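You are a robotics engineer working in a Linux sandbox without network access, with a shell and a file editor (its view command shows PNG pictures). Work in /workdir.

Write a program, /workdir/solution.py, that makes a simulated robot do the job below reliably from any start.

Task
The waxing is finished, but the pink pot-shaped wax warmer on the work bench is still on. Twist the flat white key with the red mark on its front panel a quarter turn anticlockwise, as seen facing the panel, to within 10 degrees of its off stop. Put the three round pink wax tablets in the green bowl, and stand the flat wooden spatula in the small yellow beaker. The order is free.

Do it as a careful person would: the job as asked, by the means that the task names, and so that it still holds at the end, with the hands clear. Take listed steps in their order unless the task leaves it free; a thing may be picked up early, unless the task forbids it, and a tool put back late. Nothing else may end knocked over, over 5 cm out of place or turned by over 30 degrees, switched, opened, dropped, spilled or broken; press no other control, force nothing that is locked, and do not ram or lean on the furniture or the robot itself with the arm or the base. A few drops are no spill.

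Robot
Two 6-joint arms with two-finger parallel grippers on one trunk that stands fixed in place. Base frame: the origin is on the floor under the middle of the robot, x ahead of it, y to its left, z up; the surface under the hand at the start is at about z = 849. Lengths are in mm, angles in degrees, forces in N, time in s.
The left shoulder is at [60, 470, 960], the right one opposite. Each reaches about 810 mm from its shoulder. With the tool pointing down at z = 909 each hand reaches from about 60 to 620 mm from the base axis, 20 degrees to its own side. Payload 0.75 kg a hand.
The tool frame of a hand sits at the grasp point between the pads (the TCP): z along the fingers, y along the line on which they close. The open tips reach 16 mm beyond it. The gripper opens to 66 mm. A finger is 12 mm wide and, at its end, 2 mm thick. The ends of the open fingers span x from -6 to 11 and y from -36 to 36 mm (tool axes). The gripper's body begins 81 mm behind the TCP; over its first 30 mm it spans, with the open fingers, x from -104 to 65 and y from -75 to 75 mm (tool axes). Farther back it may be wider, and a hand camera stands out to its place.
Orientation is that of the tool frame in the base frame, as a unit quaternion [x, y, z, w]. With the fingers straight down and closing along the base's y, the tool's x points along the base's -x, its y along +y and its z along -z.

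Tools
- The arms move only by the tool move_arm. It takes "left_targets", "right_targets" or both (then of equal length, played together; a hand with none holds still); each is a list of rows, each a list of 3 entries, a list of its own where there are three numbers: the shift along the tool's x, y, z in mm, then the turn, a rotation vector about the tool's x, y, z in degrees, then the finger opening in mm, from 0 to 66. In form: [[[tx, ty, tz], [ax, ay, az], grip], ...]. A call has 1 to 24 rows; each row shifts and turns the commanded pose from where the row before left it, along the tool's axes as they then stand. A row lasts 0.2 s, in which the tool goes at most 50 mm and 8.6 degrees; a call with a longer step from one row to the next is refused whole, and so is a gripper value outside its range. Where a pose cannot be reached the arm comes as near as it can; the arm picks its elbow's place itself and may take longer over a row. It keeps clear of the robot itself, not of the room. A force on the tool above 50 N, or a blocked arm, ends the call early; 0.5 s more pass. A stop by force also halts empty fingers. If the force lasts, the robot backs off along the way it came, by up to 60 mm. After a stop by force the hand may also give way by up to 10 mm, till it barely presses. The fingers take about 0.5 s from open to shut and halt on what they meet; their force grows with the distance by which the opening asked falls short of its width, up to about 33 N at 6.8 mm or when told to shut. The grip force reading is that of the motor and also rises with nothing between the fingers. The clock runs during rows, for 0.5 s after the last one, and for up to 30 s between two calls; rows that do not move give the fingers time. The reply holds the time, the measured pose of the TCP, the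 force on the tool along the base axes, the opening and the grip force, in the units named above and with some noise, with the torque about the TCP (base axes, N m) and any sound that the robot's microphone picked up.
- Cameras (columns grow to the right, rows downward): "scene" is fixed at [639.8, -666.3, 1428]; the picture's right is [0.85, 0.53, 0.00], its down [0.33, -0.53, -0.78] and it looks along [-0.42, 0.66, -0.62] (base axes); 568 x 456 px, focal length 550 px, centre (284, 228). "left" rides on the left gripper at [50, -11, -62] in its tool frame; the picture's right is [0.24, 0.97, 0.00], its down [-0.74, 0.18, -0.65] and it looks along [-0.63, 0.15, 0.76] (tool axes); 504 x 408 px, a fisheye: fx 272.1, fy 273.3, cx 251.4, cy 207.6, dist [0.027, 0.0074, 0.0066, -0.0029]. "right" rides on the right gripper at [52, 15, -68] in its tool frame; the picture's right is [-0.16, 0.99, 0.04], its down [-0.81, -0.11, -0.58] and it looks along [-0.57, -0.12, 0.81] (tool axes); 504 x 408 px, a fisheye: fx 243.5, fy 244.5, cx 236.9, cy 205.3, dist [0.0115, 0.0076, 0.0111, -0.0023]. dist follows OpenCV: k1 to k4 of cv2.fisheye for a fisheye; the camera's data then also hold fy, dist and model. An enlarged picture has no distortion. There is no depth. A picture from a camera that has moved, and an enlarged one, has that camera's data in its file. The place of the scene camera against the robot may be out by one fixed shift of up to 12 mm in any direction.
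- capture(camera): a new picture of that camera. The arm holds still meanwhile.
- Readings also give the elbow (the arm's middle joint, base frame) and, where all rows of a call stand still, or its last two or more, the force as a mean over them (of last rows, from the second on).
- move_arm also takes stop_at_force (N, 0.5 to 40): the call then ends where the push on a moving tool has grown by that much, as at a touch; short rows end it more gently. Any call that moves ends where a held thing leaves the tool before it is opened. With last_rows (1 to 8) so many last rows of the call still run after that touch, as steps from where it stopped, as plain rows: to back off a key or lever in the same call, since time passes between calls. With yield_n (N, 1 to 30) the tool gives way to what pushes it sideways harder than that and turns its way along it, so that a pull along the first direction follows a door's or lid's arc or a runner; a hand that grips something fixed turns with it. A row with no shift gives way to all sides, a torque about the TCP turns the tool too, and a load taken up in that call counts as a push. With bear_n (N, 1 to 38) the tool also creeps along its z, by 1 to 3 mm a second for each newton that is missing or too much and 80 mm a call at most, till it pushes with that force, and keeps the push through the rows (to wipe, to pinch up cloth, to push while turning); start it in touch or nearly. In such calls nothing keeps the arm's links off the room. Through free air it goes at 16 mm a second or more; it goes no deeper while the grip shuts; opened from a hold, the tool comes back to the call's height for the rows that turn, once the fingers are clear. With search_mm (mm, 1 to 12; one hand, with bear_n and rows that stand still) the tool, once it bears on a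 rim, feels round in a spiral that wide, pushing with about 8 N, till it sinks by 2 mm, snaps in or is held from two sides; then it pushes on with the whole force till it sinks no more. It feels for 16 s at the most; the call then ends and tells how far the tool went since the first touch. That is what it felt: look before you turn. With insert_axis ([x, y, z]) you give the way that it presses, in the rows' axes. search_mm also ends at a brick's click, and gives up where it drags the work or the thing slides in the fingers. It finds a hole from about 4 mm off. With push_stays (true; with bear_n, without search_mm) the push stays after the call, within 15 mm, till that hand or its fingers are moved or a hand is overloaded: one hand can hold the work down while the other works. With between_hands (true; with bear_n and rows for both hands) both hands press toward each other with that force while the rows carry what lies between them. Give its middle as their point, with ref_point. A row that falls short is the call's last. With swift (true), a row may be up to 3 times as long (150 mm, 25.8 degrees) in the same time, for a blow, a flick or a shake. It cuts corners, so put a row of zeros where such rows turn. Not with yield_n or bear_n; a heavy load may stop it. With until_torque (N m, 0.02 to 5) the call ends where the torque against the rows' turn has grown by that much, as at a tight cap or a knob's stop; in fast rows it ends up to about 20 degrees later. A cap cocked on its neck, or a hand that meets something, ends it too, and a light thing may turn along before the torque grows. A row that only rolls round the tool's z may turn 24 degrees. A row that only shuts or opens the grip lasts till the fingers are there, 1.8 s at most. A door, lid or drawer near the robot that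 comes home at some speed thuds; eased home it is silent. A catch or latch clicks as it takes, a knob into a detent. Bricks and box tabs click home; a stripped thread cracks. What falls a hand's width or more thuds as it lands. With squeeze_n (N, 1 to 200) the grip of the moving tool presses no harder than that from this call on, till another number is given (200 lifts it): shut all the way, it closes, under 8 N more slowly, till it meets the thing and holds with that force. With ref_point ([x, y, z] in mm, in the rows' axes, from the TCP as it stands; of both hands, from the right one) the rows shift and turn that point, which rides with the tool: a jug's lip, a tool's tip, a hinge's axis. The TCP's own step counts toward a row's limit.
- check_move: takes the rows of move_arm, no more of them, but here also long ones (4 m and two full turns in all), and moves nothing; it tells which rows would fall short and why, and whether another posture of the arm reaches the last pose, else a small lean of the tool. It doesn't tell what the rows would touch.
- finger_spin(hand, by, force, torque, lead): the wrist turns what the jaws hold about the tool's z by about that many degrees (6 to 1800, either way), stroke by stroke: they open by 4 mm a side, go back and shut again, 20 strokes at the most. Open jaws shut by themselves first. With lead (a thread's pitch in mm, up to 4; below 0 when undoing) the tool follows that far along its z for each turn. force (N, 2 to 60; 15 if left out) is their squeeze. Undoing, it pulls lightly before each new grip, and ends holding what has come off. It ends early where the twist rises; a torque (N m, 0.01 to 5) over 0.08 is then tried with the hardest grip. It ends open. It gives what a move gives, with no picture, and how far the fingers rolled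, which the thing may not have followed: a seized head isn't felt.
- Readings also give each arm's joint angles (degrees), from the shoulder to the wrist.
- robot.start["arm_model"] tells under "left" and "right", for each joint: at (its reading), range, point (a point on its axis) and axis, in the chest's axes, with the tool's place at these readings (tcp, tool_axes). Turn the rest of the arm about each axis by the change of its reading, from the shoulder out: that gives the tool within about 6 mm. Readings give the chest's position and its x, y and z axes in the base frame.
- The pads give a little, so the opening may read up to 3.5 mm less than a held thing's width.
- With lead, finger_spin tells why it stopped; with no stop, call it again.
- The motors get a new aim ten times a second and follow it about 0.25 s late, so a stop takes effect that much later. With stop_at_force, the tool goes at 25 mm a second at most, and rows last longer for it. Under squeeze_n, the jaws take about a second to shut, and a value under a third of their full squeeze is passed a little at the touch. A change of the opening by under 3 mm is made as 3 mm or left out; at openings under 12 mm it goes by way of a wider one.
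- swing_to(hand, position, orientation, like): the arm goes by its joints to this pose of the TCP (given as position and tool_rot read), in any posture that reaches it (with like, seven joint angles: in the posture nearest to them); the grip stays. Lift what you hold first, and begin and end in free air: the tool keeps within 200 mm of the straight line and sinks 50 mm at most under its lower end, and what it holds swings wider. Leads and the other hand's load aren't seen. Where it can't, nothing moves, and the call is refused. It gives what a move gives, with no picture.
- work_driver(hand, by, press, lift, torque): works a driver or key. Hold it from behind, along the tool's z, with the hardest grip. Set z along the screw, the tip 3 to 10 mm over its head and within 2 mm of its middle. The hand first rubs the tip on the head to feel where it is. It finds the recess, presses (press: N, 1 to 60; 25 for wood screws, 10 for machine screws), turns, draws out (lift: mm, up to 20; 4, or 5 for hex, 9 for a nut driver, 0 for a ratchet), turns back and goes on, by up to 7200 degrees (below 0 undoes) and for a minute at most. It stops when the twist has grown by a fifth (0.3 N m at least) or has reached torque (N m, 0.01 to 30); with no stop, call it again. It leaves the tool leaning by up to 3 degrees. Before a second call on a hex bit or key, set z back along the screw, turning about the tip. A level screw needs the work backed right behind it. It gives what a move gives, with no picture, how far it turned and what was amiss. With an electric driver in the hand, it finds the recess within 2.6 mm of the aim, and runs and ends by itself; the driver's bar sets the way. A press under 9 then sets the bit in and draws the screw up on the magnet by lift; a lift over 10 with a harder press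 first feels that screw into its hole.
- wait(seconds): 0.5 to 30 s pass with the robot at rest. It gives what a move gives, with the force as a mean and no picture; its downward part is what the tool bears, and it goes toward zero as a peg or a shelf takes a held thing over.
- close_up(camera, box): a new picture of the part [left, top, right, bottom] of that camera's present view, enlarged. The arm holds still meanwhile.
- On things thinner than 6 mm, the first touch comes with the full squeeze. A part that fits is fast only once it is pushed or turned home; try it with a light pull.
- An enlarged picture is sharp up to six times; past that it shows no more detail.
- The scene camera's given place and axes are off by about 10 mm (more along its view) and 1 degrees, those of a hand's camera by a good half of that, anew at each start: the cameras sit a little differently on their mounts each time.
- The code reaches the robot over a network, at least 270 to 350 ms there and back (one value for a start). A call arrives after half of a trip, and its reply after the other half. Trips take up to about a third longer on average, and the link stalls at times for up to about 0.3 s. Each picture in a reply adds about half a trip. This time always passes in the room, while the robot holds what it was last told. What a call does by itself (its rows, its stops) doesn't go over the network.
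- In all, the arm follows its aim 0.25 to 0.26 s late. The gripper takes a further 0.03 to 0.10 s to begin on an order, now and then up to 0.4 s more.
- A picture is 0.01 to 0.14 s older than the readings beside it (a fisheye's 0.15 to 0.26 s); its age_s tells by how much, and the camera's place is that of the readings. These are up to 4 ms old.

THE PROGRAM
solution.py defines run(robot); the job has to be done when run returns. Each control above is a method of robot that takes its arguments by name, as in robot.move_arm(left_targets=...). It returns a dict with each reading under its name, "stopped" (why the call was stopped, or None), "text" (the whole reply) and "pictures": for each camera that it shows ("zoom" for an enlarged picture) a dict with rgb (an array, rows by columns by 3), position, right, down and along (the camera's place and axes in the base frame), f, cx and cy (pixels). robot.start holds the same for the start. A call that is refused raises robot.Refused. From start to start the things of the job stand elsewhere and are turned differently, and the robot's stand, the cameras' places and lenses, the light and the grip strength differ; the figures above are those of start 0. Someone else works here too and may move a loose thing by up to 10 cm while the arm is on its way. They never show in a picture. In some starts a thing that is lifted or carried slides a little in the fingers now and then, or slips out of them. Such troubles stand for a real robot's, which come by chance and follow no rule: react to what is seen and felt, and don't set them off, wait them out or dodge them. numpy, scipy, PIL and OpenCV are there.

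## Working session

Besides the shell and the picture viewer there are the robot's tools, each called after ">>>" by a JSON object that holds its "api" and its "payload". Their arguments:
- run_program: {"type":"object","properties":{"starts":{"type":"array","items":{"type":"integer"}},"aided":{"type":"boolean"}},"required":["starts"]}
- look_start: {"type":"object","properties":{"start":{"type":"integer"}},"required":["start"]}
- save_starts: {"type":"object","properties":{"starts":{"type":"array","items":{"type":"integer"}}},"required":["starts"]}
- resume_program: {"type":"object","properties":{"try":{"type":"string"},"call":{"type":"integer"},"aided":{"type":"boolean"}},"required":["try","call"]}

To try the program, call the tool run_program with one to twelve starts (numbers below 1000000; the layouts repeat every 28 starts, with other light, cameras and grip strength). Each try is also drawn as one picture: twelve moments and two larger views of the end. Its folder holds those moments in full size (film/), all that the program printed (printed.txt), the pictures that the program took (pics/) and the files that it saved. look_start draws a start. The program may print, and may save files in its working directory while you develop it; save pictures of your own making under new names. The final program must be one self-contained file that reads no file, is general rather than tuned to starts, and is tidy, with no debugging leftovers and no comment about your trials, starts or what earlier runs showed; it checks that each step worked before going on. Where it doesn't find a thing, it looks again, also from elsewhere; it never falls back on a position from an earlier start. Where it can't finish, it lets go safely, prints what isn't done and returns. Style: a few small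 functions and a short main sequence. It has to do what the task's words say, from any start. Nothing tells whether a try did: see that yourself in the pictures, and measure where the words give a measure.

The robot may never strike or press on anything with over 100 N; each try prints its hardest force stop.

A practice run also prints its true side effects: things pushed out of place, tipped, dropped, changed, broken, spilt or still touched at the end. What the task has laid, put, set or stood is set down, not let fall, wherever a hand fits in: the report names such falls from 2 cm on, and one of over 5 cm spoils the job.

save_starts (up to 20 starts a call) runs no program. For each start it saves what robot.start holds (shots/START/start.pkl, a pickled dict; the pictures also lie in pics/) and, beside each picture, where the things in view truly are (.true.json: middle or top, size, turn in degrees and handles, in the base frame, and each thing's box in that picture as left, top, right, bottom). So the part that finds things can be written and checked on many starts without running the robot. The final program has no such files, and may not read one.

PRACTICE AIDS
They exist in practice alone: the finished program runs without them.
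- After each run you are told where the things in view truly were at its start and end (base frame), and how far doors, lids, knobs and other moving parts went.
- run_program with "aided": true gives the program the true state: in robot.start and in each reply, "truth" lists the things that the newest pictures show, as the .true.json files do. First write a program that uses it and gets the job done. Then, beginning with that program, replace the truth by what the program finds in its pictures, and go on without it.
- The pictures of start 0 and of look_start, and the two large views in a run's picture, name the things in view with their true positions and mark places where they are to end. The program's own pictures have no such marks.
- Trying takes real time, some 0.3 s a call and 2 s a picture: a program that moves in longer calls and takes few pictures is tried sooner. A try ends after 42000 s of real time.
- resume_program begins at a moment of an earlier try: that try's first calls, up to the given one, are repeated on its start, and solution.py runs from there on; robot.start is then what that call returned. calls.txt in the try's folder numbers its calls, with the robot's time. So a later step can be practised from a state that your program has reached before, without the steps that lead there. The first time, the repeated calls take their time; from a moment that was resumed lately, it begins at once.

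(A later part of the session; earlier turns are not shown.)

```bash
        out = np.tan(angle) if self.fisheye is None else angle * np.polyval(self.fisheye, angle ** 2)
        return (self.centre + self.focal * local[..., :2] * (out / radius)).astype(np.float32)

    def sample(self, image, points, camera=None):
        return cv2.remap(image, self.project(points, camera), None, cv2.INTER_LINEAR, borderMode=cv2.BORDER_REPLICATE)

    def hidden(self):
        """The pixels that show the hand, its load or nothing."""
        rows, columns = self.rgb.shape[:2]
        mask = cv2.morphologyEx(np.uint8(self.rgb.max(axis=2) < 20), cv2.MORPH_OPEN, np.ones((5, 5)))
        for part in filter(len, self.own_parts):
            cv2.fillConvexPoly(mask, cv2.convexHull(self.project(part, self.arm.camera).astype(np.int32)), 1)
        cv2.rectangle(mask, (0, 0), (columns - 1, rows - 1), 1)
        return cv2.dilate(mask, np.ones((7, 7))) > 0

    def sort_colours(self, level):
        """Rate each pixel for the colours of the job, against the colour of the bench at that level."""
        red, green, blue = np.log(cv2.GaussianBlur(self.rgb.astype(np.float32), (0, 0), 0.7) + 8).transpose(2, 0, 1)
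        tone = np.dstack([red - green, blue - green, green])
        tone[self.hidden()] = np.nan
        top = self.sample(tone, grid(XS[26:76], YS, level)).reshape(-1, 3)
        top = top[np.isfinite(top[:, 0])]
        red, blue, light = (tone - (np.median(top, axis=0) if len(top) else 0)).transpose(2, 0, 1)
        pink, yellow = blue + 1.2 * red, -blue - red
        odd = np.maximum(abs(pink + 0.04) - 0.1, 0) + np.maximum(abs(red + 0.04) - 0.16, 0)
        wood = np.uint8((abs(blue + 0.02) < 0.14) & (abs(pink) < 0.08))
        self.colours = {"pink": np.clip((pink - 0.06) / 0.14, 0, 1), "green": np.clip((-red - 0.12) / 0.16, 0, 1),
                        "yellow": np.clip((yellow - 0.1) / 0.2, 0, 1) * (red > -0.2), "pale": (light - 3 * odd) / 0.2,
                        "wood": cv2.morphologyEx(wood, cv2.MORPH_OPEN, np.ones((7, 7))) + 0 * light}
        return self


def overlay(views, colour, points):
    """The mean rating of points over the views, nearer views counting more; NaN where none shows them."""
    total, weights = 0, 0
    for view in views:
        value = view.sample(view.colours[colour], points)
        weight = np.isfinite(value) / np.square(points - view.pose()[:3, 3]).sum(axis=-1)
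        total, weights = total + weight * np.nan_to_num(value), weights + weight
    return (total / np.where(weights > 0, weights, np.nan)).astype(np.float32)


# ---------------------------------------------------------------- calibration

def features(view):
    grey = cv2.cvtColor(view.rgb, cv2.COLOR_RGB2GRAY)
    dark = cv2.morphologyEx(np.uint8(grey < 45), cv2.MORPH_OPEN, np.ones((9, 9)))
    finder = cv2.SIFT_create(1500, contrastThreshold=0.012, enable_precise_upscale=True)
    spots, looks = finder.detectAndCompute(grey, 1 - cv2.dilate(dark, np.ones((15, 15))))
    return view.rays([spot.pt for spot in spots]), np.sqrt(looks / looks.sum(axis=1, keepdims=True))


def common_features(views):
    """For each spot that two views share: the numbers of both views and its ray in each."""
    shared = []
    for (i, (rays_i, looks_i)), (j, (rays_j, looks_j)) in combinations(enumerate(map(features, views)), 2):
        pairs = np.array([(best.queryIdx, best.trainIdx) for best, second in cv2.BFMatcher().knnMatch(looks_i, looks_j, k=2)
                          if best.distance < 0.75 * second.distance])
        if len(pairs) >= 15:
            a, b = rays_i[pairs[:, 0]], rays_j[pairs[:, 1]]
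            _, agree = cv2.findEssentialMat(a[:, :2] / a[:, 2:], b[:, :2] / b[:, 2:], np.eye(3), cv2.RANSAC, 0.999, 0.007)
            good = (agree.ravel() > 0) & (norm(a - b, axis=1) > 0.01)
            shared += [(i, j, *rays) for rays in zip(a[good], b[good]) if good.sum() >= 12]
    if len(shared) < 100:
        raise Setback("the pictures share too few features to calibrate the arms")
    return [np.array(column) for column in zip(*shared)]


def fingertip_rays(arm, views):
    """Where the camera sees the near corners of the open fingertips, which are dark in all its pictures."""
    own = [view for view in views if view.arm is arm]
    points = grid(np.arange(-25, 30, 0.25), np.arange(-55, 55, 0.25), TIP_Z)
    light = np.percentile([view.rgb.max(axis=2) for view in own], 70, axis=0).astype(np.float32)
    light = cv2.GaussianBlur(own[0].sample(light, points, arm.bracket), (0, 0), 1)
    dark = points[light < 0.6 * np.percentile(light, 1) + 0.4 * np.median(light)]
    fingers = dark[dark[:, 1] < 0], dark[dark[:, 1] > 0]
    tips = [finger[finger[:, 0] > finger[:, 0].max() - 0.8].mean(axis=0) for finger in fingers]
    return unit(apply(inv(arm.bracket), tips))


def calibrate(arms, views):
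    """Fit each arm's joint offsets, foot and camera mount so that all pictures agree."""
    first, second, rays_a, rays_b = common_features(views)
    seen_tips = [fingertip_rays(arm, views) for arm in arms]
    tips = [(PAD_X + PAD_HALF, side * (OPEN / 2 + 1), TIP_Z) for side in (-1, 1)]
    spread = np.repeat([1, 4, 2, 4, 0.5], 3)
    focal = views[0].focal[0]

    def misfit(guess, tolerance):
        errors = [guess]
        for arm, values, seen in zip(arms, guess.reshape(len(arms), -1) * spread, seen_tips):
            arm.offsets, arm.shift = values[:6], values[6:9]
            arm.camera = arm.bracket @ pose(values[9:12], spin(values[12:]))
            errors.append(focal * (unit(apply(inv(arm.camera), tips)) - seen).ravel())
        cameras = np.array([view.pose() for view in views])
        a = np.einsum("nij,nj->ni", cameras[first, :3, :3], rays_a)
        b = np.einsum("nij,nj->ni", cameras[second, :3, :3], rays_b)
        base = cameras[first, :3, 3] - cameras[second, :3, 3]
        across_a, across_b = np.cross(base, a), np.cross(base, b)
        miss = focal * (across_a * b).sum(axis=1) / np.sqrt((across_a ** 2 + across_b ** 2).sum(axis=1))
        return np.concatenate(errors + [1.5 * tolerance * np.sign(miss) * np.sqrt(np.log1p((miss / tolerance) ** 2))])

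    fit = np.zeros(len(arms) * len(spread))
    for pixels in (10, 0.8):
        fit = least_squares(misfit, fit, args=(pixels,), ftol=1e-5).x
    misfit(fit, pixels)


def bench_level(views, guess):
    """The height at which the grain of the bench looks the same in all views."""
    greys = [np.where(view.hidden(), np.nan, np.log(view.rgb[..., 1] + np.float32(8))) for view in views]

    def agreement(level):
        points = grid(np.arange(270, 530, 2.5), np.arange(-340, 340, 2.5), level)
        maps = np.array([view.sample(grey, points) for view, grey in zip(views, greys)])
        slopes = np.nan_to_num(np.clip(np.gradient(maps, axis=(1, 2)), -0.06, 0.06))
        return (slopes.sum(axis=1) ** 2 - (slopes ** 2).sum(axis=1)).mean()

    levels = max(guess + np.arange(-30, 31, 5), key=agreement) + np.arange(-6, 7, 3)
    curve = np.polyfit(levels - guess, [agreement(level) for level in levels], 2)
    return np.clip(guess - curve[1] / (2 * curve[0]), levels[0], levels[-1])


# ---------------------------------------------------------------- what stands where

def outline_fit(kind, plan, spots, yaw):
    """How clearly the kind's outline shows round each spot of a plan view with 1 mm cells, from 0 to 1."""
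    contrast, seen = 0, 0
    for point, normal in (np.array(kind.edge) @ turn("z", yaw).T)[..., 1::-1].astype(np.float32):
        inner, outer = (cv2.remap(plan, spots + (point + 2.5 * side * normal), None, cv2.INTER_LINEAR) for side in (-1, 1))
        step = np.clip(inner - outer, -1, 1)
        known = np.isfinite(step)
        contrast, seen = contrast + np.where(known, step, 0), seen + known
    return contrast / np.maximum(seen, 0.55 * len(kind.edge))


class Bench:
    """What is known of the bench, the things on it and the state of the job."""

    def __init__(self, level):
        self.level, self.things, self.heights = level, {}, None
        self.stowed, self.switched_off, self.standing, self.pivot = 0, False, False, None

    def find(self, kind, views, low, high, count=1, least=0.6):
        """Poses of the best matches for a kind between two corners of the bench."""
        corner = np.asarray(low) - kind.radius - 12
        xs, ys = (np.arange(a, b + kind.radius + 12) for a, b in zip(corner, high))
        plan = np.min([overlay(views, kind.colour, grid(xs, ys, self.level + z)) for z in kind.levels], axis=0)

        def rate(spots, yaws):
            cells = (spots[..., :2] - corner)[..., ::-1].astype(np.float32)
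            return np.array([outline_fit(kind, plan, cells, yaw) for yaw in yaws])

        spots = grid(np.arange(low[0], high[0], 2.5), np.arange(low[1], high[1], 2.5), self.level)
        scores, found = rate(spots, kind.yaws), []
        for _ in range(count):
            yaw, row, column = np.unravel_index(scores.argmax(), scores.shape)
            near = spots[row, column] + grid(np.arange(-5, 5.1, 0.5), np.arange(-5, 5.1, 0.5), 0)
            yaws = kind.yaws[yaw] + (np.arange(-4, 4.1, 0.5) if len(kind.yaws) > 1 else np.zeros(1))
            fine = rate(near, yaws)
            best = np.nonzero(fine >= fine.max() - 0.04)
            note('   find', kind.name, '%.2f' % fine.max(), near[best[1:]].mean(axis=0), '%.1f' % yaws[best[0]].mean())
            if fine.max() >= least:
                found.append(pose(near[best[1:]].mean(axis=0), turn("z", yaws[best[0]].mean())))
            scores[:, norm(spots - spots[row, column], axis=-1) < 1.5 * kind.radius] = 0
        return found

    def refind(self, kind, view, place, span):
        """Bring the pose of a known thing up to date from one view; tell whether it was seen."""
        found = self.find(kind, [view], place[:2, 3] - span, place[:2, 3] + span)
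        for seen in found:
            place[:] = seen if seen[:3, 0] @ place[:3, 0] > 0 else seen @ pose([0, 0, 0], turn("z", 180))
        return bool(found)

    def take_stock(self, views):
        """Find the things of the job, and how high everything else stands."""
        views = [view.sort_colours(self.level) for view in views]
        for kind in LOOSE + (WARMER,):
            self.things[kind] = self.find(kind, views, (170, -500), (730, 500), TABLETS if kind is TABLET else 1)
        blocked = [~(overlay(views, "wood", grid(XS, YS, self.level + z)) > 0.15) for z in range(5, 230, 10)]
        heights = cv2.medianBlur(np.uint8(10 * np.cumprod(blocked, axis=0).sum(axis=0)), 3)
        for kind, place in self.loose():
            heights[norm(grid(XS, YS, self.level) - place[:3, 3], axis=-1) < (kind is not SPATULA) * (kind.radius + 18)] = 0
        heights[XS < min([place[0, 3] for _, place in self.loose()], default=0) + 80] = 0
        self.heights = cv2.dilate(heights, np.ones((3, 3)))

    def loose(self):
        return [(kind, place) for kind in LOOSE for place in self.things[kind]]

    def the(self, kind):
        if not self.things[kind]:
            raise Setback(f"no {kind.name} is in sight")
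        return self.things[kind][0]

    def room(self, without=None):
        """A function that gives the distance from points to the nearest thing on the bench."""
        heights = self.heights.copy()
        for kind, place in sorted(self.loose(), key=lambda thing: thing[0].height):
            if place is not without:
                filled = kind is BEAKER and self.standing
                cells = (apply(place, solid_points(kind) * (2 if filled else 1))[:, :2] - (XS[0], YS[0])) / CELL
                cv2.fillConvexPoly(heights, cv2.convexHull(np.int32(cells[:, ::-1].round())), 150 if filled else kind.height)
        distance = distance_transform_edt(np.arange(0, 300, CELL) >= heights[..., None], sampling=CELL) - CELL / 2
        origin = np.array([XS[0], YS[0], self.level])
        return lambda points: map_coordinates(distance, ((points - origin) / CELL).T, order=1, mode="nearest").min()


# ---------------------------------------------------------------- planning and travel

def clearance(arm, bench, room, tools, opening):
    """The least distance of the hand and its load from the things, and of the hand's body from the bench."""
    body = arm.body_points()
    rest = np.vstack([finger_points(opening, -1), finger_points(opening, 1), arm.load_points()])
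    body, rest = (np.vstack([apply(tool, points) for tool in tools]) for points in (body, rest))
    return min(room(body), room(rest), body[:, 2].min() - bench.level)


def choose(options, bench, room, opening):
    """Of options (cost, arm, tool poses), the cheapest that is well within reach and keeps clear; else None."""
    best, least = None, np.inf
    for option in sorted(options, key=lambda option: option[0]):
        cost, arm, tools = option
        slack = arm.slack(tools) if cost < least else -1
        cost += max(0, 20 - slack)
        if slack > 0 and cost < least:
            gap = clearance(arm, bench, room, tools, opening)
            cost += 0.25 * max(0, 22 - gap) ** 2
            if gap > 2 and cost < least:
                best, least = option, cost
                choose.info = (round(option[0]), arm.name, 'slack %.0f gap %.0f' % (slack, gap), arm.angles_for(tools[-1]), tools[-1][:3, 2] * 100)
    note('   choose', best and choose.info)
    return best


def travel(arm, bench, goal):
    """Go to a pose in free air, rising on the way as far as the things between need."""
    start, room, opening = arm.tool(), bench.room(), max(arm.grip, arm.read("width"))

    def gap(tools):
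        lowest = min(apply(tool, np.vstack([[0, 0, TIP_Z], arm.load_points()]))[:, 2].min() for tool in tools)
        return min(clearance(arm, bench, room, tools, opening), lowest - bench.level)

    wanted = min(25, gap([start, goal]) - 3)
    for height in min(start[2, 3], goal[2, 3]) + np.arange(0, 300, 20):
        over = [raised(end, max(0, height - end[2, 3])) for end in (start, goal)]
        path = arm.line(start, over[0], 25)[:-1] + arm.arc(*over) + arm.line(over[1], goal, 25)[1:]
        if gap([arm.tool(angles) for angles in path]) >= wanted:
            if not arm.follow(path):
                raise Setback(f"the {arm.name} arm was stopped: {arm.reading['stopped']}")
            return
    raise Setback(f"the {arm.name} arm has no clear way")


def park(arms, bench):
    for arm in arms:
        if norm((arm.tool() - arm.viewpoint(*PARK))[:3, 3]) > 50:
            travel(arm, bench, arm.viewpoint(*PARK))


def make_way(arms, bench, worker):
    park([arm for arm in arms if arm is not worker], bench)


def first_look(arms):
    """Look over the bench from many poses, calibrate the arms by those pictures and take stock."""
    views = []
    for arm in arms:
        arm.follow(arm.arc(arm.tool(), arm.viewpoint(*PARK)))
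    for arm in arms:
        for viewpoint in HIGH_VIEWS + LOW_VIEWS:
            arm.follow(arm.arc(arm.tool(), arm.viewpoint(*viewpoint)))
            views.append(arm.look())
        arm.follow(arm.arc(arm.tool(), arm.viewpoint(*PARK)))
    calibrate(arms, views)
    bench = Bench(bench_level(views, 849))
    note('level', bench.level, *[np.r_[arm.offsets, arm.shift, (inv(arm.bracket) @ arm.camera)[:3, 3]] for arm in arms])
    bench.take_stock(views)
    return bench


def look_round(arms, bench):
    views = []
    for arm in arms:
        make_way(arms, bench, arm)
        for viewpoint in HIGH_VIEWS:
            travel(arm, bench, arm.viewpoint(*viewpoint))
            views.append(arm.look())
    park(arms, bench)
    bench.take_stock(views)


def facing(tool, point, seen_at):
    """The pose, turned like the tool, that has the point at seen_at in its own frame."""
    return pose(point, tool[:3, :3]) @ pose(-np.asarray(seen_at))


def check_place(arm, bench, kind, place, span):
    if not bench.refind(kind, arm.look().sort_colours(bench.level), place, span):
        raise Setback(f"the {kind.name} is no longer where it was")


def lower(arm, goal, heights, **options):
    """Come down to a pose in stages, each of which takes up the error that the joints' friction left."""
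    ok = all(arm.glide(raised(goal, height), step=3 + height / 3, **options) for height in heights)
    note('   lower', heights, (arm.tool() - goal)[:3, 3], spin_of(inv(goal) @ arm.tool()), arm.read('force'))
    return ok


# ---------------------------------------------------------------- picking up and setting down

def grasps(arm, kind, place):
    """Ways to take a thing, as options whose poses are the one to look from and the one to grip at."""
    if kind is TABLET:
        outward = np.degrees(np.arctan2(*(place[:2, 3] - arm.shoulder[:2])[::-1]))
        holds = [(lean + abs(yaw) / 8, pose([0, 0, 7], turn("ZY", [outward + yaw, 180 - lean])) @ pose([-PAD_X, 0, 4 - TIP_Z]))
                 for yaw in range(-135, 136, 15) for lean in (0, 8, 16, 24)]
    else:
        holds = [(abs(lean + 12), pose([0, 0, 0], turn("z", end)) @ pose([55, 0, PAD_HALF * abs(np.sin(np.radians(lean)))],
                                                                          turn("y", 180 - lean)) @ pose([-PAD_X, 0, -TIP_Z]))
                 for end in (0, 180) for lean in (-28, -20, -12, -6, 0)]
    return [(cost, arm, [facing(place @ hold, place[:3, 3], (-20, 0, 70 + kind.radius)), place @ hold]) for cost, hold in holds]


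def pick_up(arms, bench, arm, kind, place):
    """Take a thing off the bench, looking at it from above and once more from close by."""
    opening, width = (62, 39) if kind is TABLET else (36, 18)

    def plan():
        option = choose(grasps(arm, kind, place), bench, bench.room(place), opening)
        if option is None:
            raise Setback(f"the {arm.name} hand cannot get at the {kind.name}")
        return option[2]

    make_way(arms, bench, arm)
    arm.grip = OPEN
    travel(arm, bench, plan()[0])
    check_place(arm, bench, kind, place, 30)
    hold = inv(place) @ plan()[1]
    arm.grip = opening
    travel(arm, bench, raised(place @ hold, 55))
    lower(arm, place @ hold, [35])
    check_place(arm, bench, kind, place, 8)
    lower(arm, place @ hold, [20, 10, 4, 0])
    if kind is SPATULA:
        for _ in range(3):
            arm.glide(raised(arm.tool(), -2), 1)
            note('   touch', (arm.tool() - place @ hold)[:3, 3], arm.read('force'))
    note('   width', arm.set_grip(0, rows=4), arm.read('gripper_force'))
    arm.load, arm.held = kind, inv(hold)
    bench.things[kind] = [other for other in bench.things[kind] if other is not place]
    arm.glide(raised(arm.tool(), 40))
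    note('   width', arm.read('width'))
    check_grip(arm)


def check_grip(arm):
    kind = arm.load
    if not -6 < arm.read("width") - (39 if kind is TABLET else 18) < 4:
        arm.load = None
        raise Setback(f"the {kind.name} is not in the {arm.name} hand")


def let_go(arm):
    arm.set_grip(arm.read("width") + 4, rows=2)
    arm.set_grip(arm.grip + 6, rows=2)
    arm.load = None


def bowl_options(arm, bench, bowl):
    """Ways to lay the held tablet in the bowl: the first on its floor, the others side by side on that one."""
    offset, height = [(0, BOWL_FLOOR), (21, BOWL_FLOOR + TABLET.height), (-21, BOWL_FLOOR + TABLET.height)][bench.stowed % 3]
    outward = np.degrees(np.arctan2(*(bowl[:2, 3] - arm.shoulder[:2])[::-1]))
    level_lean, middle = np.degrees(np.arcsin(-arm.held[0, 2])), apply(arm.held, [0, 0, TABLET.height / 2])
    options = []
    for yaw, tilt in product(range(-120, 121, 15), (0, 8, -8, 16, -16)):
        spot = apply(bowl, turn("z", outward + yaw) @ [offset, 0, height + TABLET.height / 2 + 3 + abs(tilt) / 3])
        goal = pose(spot, turn("ZY", [outward + yaw, 180 - level_lean - tilt])) @ pose(-middle)
        rim = apply(bowl, solid_points(BOWL))
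        crowding = max(0, 15 - norm(apply(goal, arm.body_points())[:, None] - rim, axis=-1).min())
        options.append((abs(yaw) / 4 + abs(tilt) + 4 * crowding, arm,
                        [facing(goal, apply(bowl, [0, 0, BOWL.height]), (10, 0, 100)), goal]))
    return options


def bring_over(arm, bench, kind, options):
    """Carry the load to a container, see where that stands now and give the poses for putting it in."""
    place = bench.the(kind)
    for _ in range(4):
        option = choose(options(arm, bench, place), bench, bench.room(place), arm.read("width") + 10)
        if option is None:
            raise Setback(f"the {arm.name} hand cannot get at the {kind.name}")
        travel(arm, bench, option[2][0])
        before = place.copy()
        check_place(arm, bench, kind, place, 110)
        check_grip(arm)
        if apart(before, place) < 15:
            return [place @ inv(before) @ tool for tool in option[2]]
    raise Setback(f"the {kind.name} does not stay in one place")


def stow_tablet(arms, bench):
    bowl = bench.the(BOWL)
    arm = min(arms, key=lambda arm: norm(arm.shoulder - bowl[:3, 3]))
    pick_up(arms, bench, arm, TABLET, bench.the(TABLET))
    above, goal = bring_over(arm, bench, BOWL, bowl_options)
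    lower(arm, goal, [65, 35, 18])
    lower(arm, goal, [8, 0], stop_at_force=10)
    let_go(arm)
    bench.stowed += 1
    arm.glide(raised(goal, 70))
    arm.glide(above)
    arm.look()


def beaker_options(arm, bench, beaker):
    """Ways to stand the held spatula in the beaker, leaning away from the hand."""
    held = arm.held if arm.held[0, 0] < 0 else arm.held @ pose([0, 0, 0], turn("z", 180))
    outward = np.degrees(np.arctan2(*(beaker[:2, 3] - arm.shoulder[:2])[::-1]))
    options = []
    for yaw, lean in product(range(-150, 151, 15), (17, 24)):
        foot = [22 - 78 * np.tan(np.radians(lean)), 0, BEAKER_FLOOR + 3]
        frame = beaker @ pose([0, 0, 0], turn("z", outward + yaw))
        goal = frame @ pose(foot, turn("y", lean - 90)) @ pose([SPATULA.radius, 0, -1.5]) @ inv(held)
        over = pose(frame[:3, :3] @ [-foot[0], 0, BEAKER.height + 18]) @ goal
        rim = apply(beaker, solid_points(BEAKER))
        crowding = max(0, 20 - norm(apply(goal, arm.body_points())[:, None] - rim, axis=-1).min())
        back = pose(frame[:3, :3] @ [-150, 0, 10]) @ over
        options.append((abs(yaw) / 10 + lean + 3 * crowding, arm, [back, over, goal]))
    return options


def stand_spatula(arms, bench):
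    beaker = bench.the(BEAKER)
    arm = min(arms, key=lambda arm: norm(arm.shoulder - beaker[:3, 3]))
    pick_up(arms, bench, arm, SPATULA, bench.the(SPATULA))
    arm.look()
    _, over, goal = bring_over(arm, bench, BEAKER, beaker_options)
    arm.glide(raised(over, 10), 20)
    lower(arm, over, [0, -12, -45])
    lower(arm, goal, [25, 10, 3, 0])
    arm.look()
    arm.robot.capture(camera='scene')
    let_go(arm)
    arm.set_grip(45)
    bench.standing = True
    arm.glide(arm.tool() @ pose([-15, 0, -70]))
    arm.look()


# ---------------------------------------------------------------- the key

def mark_rays(view, near):
    """Directions in which a close view shows the red mark: a small red patch with white all round it."""
    scale = view.focal[0] / norm(near - view.pose()[:3, 3])
    tone = np.log(cv2.GaussianBlur(view.rgb.astype(np.float32), (0, 0), 0.25 * scale) + 8)
    red = tone[..., 0] - tone[..., 1]
    stands_out = cv2.morphologyEx(red, cv2.MORPH_TOPHAT, np.ones((int(5 * scale),) * 2))
    stands_out *= cv2.morphologyEx(tone[..., 1], cv2.MORPH_BLACKHAT, np.ones((int(5 * scale),) * 2)) > 0.2
    peak = cv2.GaussianBlur(stands_out, (0, 0), scale).argmax()
    _, patches = cv2.connectedComponents(np.uint8(stands_out >= 0.45 * stands_out.flat[peak]))
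    pixels = np.argwhere(patches == patches.flat[peak])[:, ::-1]
    note('   mark', '%.2f %.1f' % (stands_out.flat[peak], len(pixels) / scale ** 2))
    if stands_out.flat[peak] < 0.25 or not 10 < len(pixels) / scale ** 2 < 70:
        raise Setback("the red mark on the key is not in sight")
    return view.rays(pixels) @ view.pose()[:3, :3].T


def key_grip(face, slope, swing, angle):
    """The tool's pose on the key when its mark points that far clockwise from off."""
    along = turn("ZY", [swing, slope])[:, 0]
    across = unit(np.cross(turn("x", angle)[:, 1], along))
    return face @ pose([6, 0, 0], np.column_stack([np.cross(across, along), across, along])) @ pose([0, 0, 3.5 - TIP_Z])


def key_options(arms, face, angle):
    """Ways to twist the key: two poses to look from, then poses along the twist."""
    options = []
    for arm, slope, swing in product(arms, (25, 30, 35, 40), range(-30, 31, 6)):
        looks = [facing(key_grip(face, slope + rise, swing, 90), face[:3, 3], (aside, 0, distance))
                 for rise, aside, distance in ((28, 20, 85), (0, -10, 60))]
        twist = [key_grip(face, slope, swing, part * angle) for part in (1, 0.75, 0.5, 0.25, 0)]
        options.append((2 * slope + abs(swing), arm, looks + twist))
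    return options


def read_key(arm, bench, face, looks):
    """From two close views: the pose of the key's face and how far the mark points clockwise from off."""
    eyes, sights = [], []
    for tool in looks:
        travel(arm, bench, tool)
        view = arm.look_closely(face[:3, 3], 38)
        rays = mark_rays(view, face[:3, 3])
        eyes.append(view.pose()[:3, 3])
        sights.append(np.eye(3) - np.outer(*[unit(rays.mean(axis=0))] * 2))
    mark = np.linalg.solve(sum(sights), sum(sight @ eye for sight, eye in zip(sights, eyes)))
    axis = face[:3, 0]
    patch = apply(inv(face), eyes[-1] + rays * ((mark - eyes[-1]) @ axis / (rays @ axis))[:, None])
    pointer = face[:3, :3] @ np.linalg.svd(patch - patch.mean(axis=0), full_matrices=False)[2][0]
    pointer *= np.sign(pointer[2] if bench.pivot is None else pointer @ (mark - bench.pivot))
    angle = 90 - np.degrees(np.arctan2(pointer @ face[:3, 1], pointer[2]))
    note('   key', mark, 'miss %.1f' % norm(sights[0] @ (mark - eyes[0])), 'angle %.1f' % angle, 'from guess', mark - MARK_OFFSET * pointer - face[:3, 3])
    bench.pivot = mark - MARK_OFFSET * pointer
    return pose(bench.pivot, face[:3, :3]), angle


def switch_off(arms, bench):
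    face = bench.the(WARMER) @ pose(KEY_FACE)
    bench.heights[norm(grid(XS, YS, face[2, 3]) - face[:3, 3], axis=-1) < 35] = 0
    _, arm, tools = choose(key_options(arms, face, 90), bench, bench.room(), 22)
    make_way(arms, bench, arm)
    arm.grip = 50
    face, angle = read_key(arm, bench, face, tools[:2])
    _, arm, tools = choose(key_options([arm], face, angle), bench, bench.room(), 22)
    arm.grip = 24
    for back in (40, 22, 12, 5, 0):
        arm.glide(tools[2] @ pose([0, 0, -back]), 3 + back / 4)
        note('   near', (inv(tools[2]) @ arm.tool())[:3, 3], spin_of(inv(tools[2]) @ arm.tool()), arm.read('force'))
    arm.look()
    note('   width', arm.set_grip(0, rows=4))
    roll = spin_of(inv(tools[2]) @ tools[-1])[2]
    for _ in range(10):
        arm.glide(arm.tool() @ pose([0, 0, 0], turn("z", (roll - 8) / 10)), 4)
        note('   roll', (inv(tools[-1]) @ arm.tool())[:3, 3], spin_of(inv(tools[-1]) @ arm.tool()), arm.read('force'), '%.2f' % (arm.read('ft_torque') @ arm.tool()[:3, 2]), arm.read('width'),
             [x['now'] for x in arm.reading.get('truth', []) if 'dial' in x['name']])
    arm.look()
    arm.robot.capture(camera='scene')
    arm.set_grip(arm.read("width") + 7)
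    arm.glide(arm.tool() @ pose([0, 0, -50]), 8)
    arm.grip = 50
    face, angle = read_key(arm, bench, face, tools[:2])


def main(robot):
    arms = [Arm(robot, "left"), Arm(robot, "right")]
    bench = first_look(arms)
    for job in (stow_tablet, stow_tablet, stow_tablet, switch_off, stand_spatula):
        note(job.__name__)
        try:
            job(arms, bench)
        except Setback as trouble:
            print('SETBACK', trouble)
            park(arms, bench)
    look_round(arms, bench)
E
cat > dev/tail.py <<'E'


# ---- development wrapper
import pickle, time as _time
np.set_printoptions(precision=1, suppress=True, linewidth=200)
_R = [None]
_F = []
def note(*a):
    if not _F: _F.append(open('notes.txt', 'w'))
    print('[%d]' % (len(_R[0].log) - 1), *a, file=_F[0], flush=True)
class Logged:
    def __init__(s, robot): s.r = robot; s.start = robot.start; s.Refused = robot.Refused; s.log = [('start', {}, robot.start)]
    def __getattr__(s, n):
        def f(**kw):
            o = getattr(s.r, n)(**kw); s.log.append((n, kw, o))
            x = {a: b for a, b in o.items() if not a.startswith(('left_', 'right_', 'chest', 'text', 'truth', 'time', 'pict', 'taken')) and 'allow' not in a and b}
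            if x and n != 'close_up': note('  !!', n, x)
            return o
        return f
_print = print
def print(*a, **k):
    _print(*a, **k)
    if 'file' not in k: note('PRINT', *a)
_main = globals().get('main') or run
def run(robot):
    r = _R[0] = Logged(robot)
    try: _main(r)
    finally:
        note('cpu %.0f' % _time.process_time())
        if not hasattr(robot, 'is_replay_'): pickle.dump(r.log, open('log.pkl', 'wb'))
E
cat > dev/replay.py <<'E'
"""replay a logged run through the present core: python3 dev/replay.py RUN"""
import sys,pickle,types
class End(BaseException): pass
class Fake:
    is_replay_=True
    class Refused(Exception): pass
    def __init__(s,run): s.L=pickle.load(open(run+'/log.pkl','rb'));s.start=s.L[0][2];s.i=0
    def nxt(s,n):
        s.i+=1
        if s.i>=len(s.L) or s.L[s.i][0]!=n: raise End(f'diverged at {s.i}: {n}')
        return s.L[s.i][2]
    def move_arm(s,**k): return s.nxt('move_arm')
    def capture(s,**k): return s.nxt('capture')
    def close_up(s,**k): return s.nxt('close_up')
def core(quiet=False):
    m=types.ModuleType('core');import numpy as np
    np.set_printoptions(precision=1,suppress=True,linewidth=200)
    exec(compile(open('/workdir/dev/core.py').read(),'/workdir/dev/core.py','exec'),m.__dict__)
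    m.note=(lambda *a:None) if quiet else print
    return m
def views(m,run):
    """arms and all hand views (with .call) of a logged run, calibrated on the first 8 of each arm"""
    f=Fake(run);arms={n:m.Arm(f,n) for n in('left','right')};V=[]
    for i,(n,kw,o) in enumerate(f.L):
        if n=='move_arm':
            for a in arms.values(): a.reading=o
        elif n in('capture','close_up') and kw['camera']!='scene':
            v=m.View(arms[kw['camera']],list(o['pictures'].values())[0]);v.call=i;v.reading=v.arm.reading;V.append(v)
    arms=list(arms.values());S=[v for a in arms for v in [w for w in V if w.arm is a][:8]]
    m.calibrate(arms,S)
    return arms,S,V,f.L
if __name__=='__main__':
    m=core();f=Fake(sys.argv[1]);m.note=lambda *a:print('[%d]'%f.i,*a)
    try: (getattr(m,'main',None) or m.run)(f)
    except End as e: print(e)
E
cat > dev/build.sh <<'E'
cd /workdir; cat dev/core.py dev/tail.py > solution.py; python3 -c "import solution"
E
cat > dev/t1.py <<'E'
import sys,time;sys.path.insert(0,'dev')
from replay import *
from mont import *
m=core();ims=[]
for run in sys.argv[1:]:
    t=time.time();arms,S,V,L=views(m,run);print(run,time.time()-t)
    b=m.Bench(m.bench_level(S,849));print(b.level,time.time()-t);m.TABLETS=4;b.take_stock(S);print(time.time()-t)
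    for v in (S[0],S[9]):
        im=v.rgb[...,::-1].copy();h=v.hidden();im[h]=im[h]*.7+[0,0,70];ims.append(im)
    ims.append(cv2.resize(cv2.applyColorMap(b.heights,cv2.COLORMAP_TURBO),None,fx=2.2,fy=2.2,interpolation=0))
mont(ims,'view/a.png',3,.9)
E
python3 dev/t1.py runs/004_start{7,1,2}
```

```text
runs/004_start7 3.4367759227752686
840.9308925088742 3.8931446075439453
   find wax tablet 0.69 [301.5  -2.7 840.9] 0.0
   find wax tablet 0.67 [414.2  -9.4 840.9] 0.0
   find wax tablet 0.69 [331.1 111.2 840.9] 0.0
   find wax tablet 0.24 [604.8 -39.8 840.9] 0.0
   find bowl 0.72 [318.2 221.9 840.9] 0.0
   find beaker 0.58 [ 451.5 -126.9  840.9] 0.0
   find spatula 1.00 [ 341.6 -273.2  840.9] 39.6
   find wax warmer 0.45 [584.4  -5.5 840.9] -2.7
13.954537868499756
runs/004_start1 4.018122911453247
849.052284354737 4.498232126235962
   find wax tablet 0.70 [493.  113.5 849.1] 0.0
   find wax tablet 0.68 [405.5  88.8 849.1] 0.0
   find wax tablet 0.55 [505.9  12.8 849.1] 0.0
   find wax tablet 0.32 [549.1 473.  849.1] 0.0
   find bowl 0.72 [396.3 302.2 849.1] 0.0
   find beaker 0.57 [ 470.5 -299.   849.1] 0.0
   find spatula 1.00 [383.8 -12.5 849.1] 74.0
   find wax warmer 0.55 [623.9  56.9 849.1] 3.0
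14.37882947921753
runs/004_start2 6.324421405792236
855.2140847050408 6.780848979949951
   find wax tablet 0.78 [539.6 183.7 855.2] 0.0
   find wax tablet 0.76 [399.   26.5 855.2] 0.0
   find wax tablet 0.61 [311.5 150.7 855.2] 0.0
   find wax tablet 0.28 [ 587.9 -209.4  855.2] 0.0
   find bowl 0.65 [345.1 317.8 855.2] 0.0
   find beaker 0.69 [ 400.6 -245.5  855.2] 0.0
   find spatula 1.00 [522.  -45.9 855.2] 166.1
   find wax warmer 0.46 [632.4  67.6 855.2] 3.0
16.16533350944519
```

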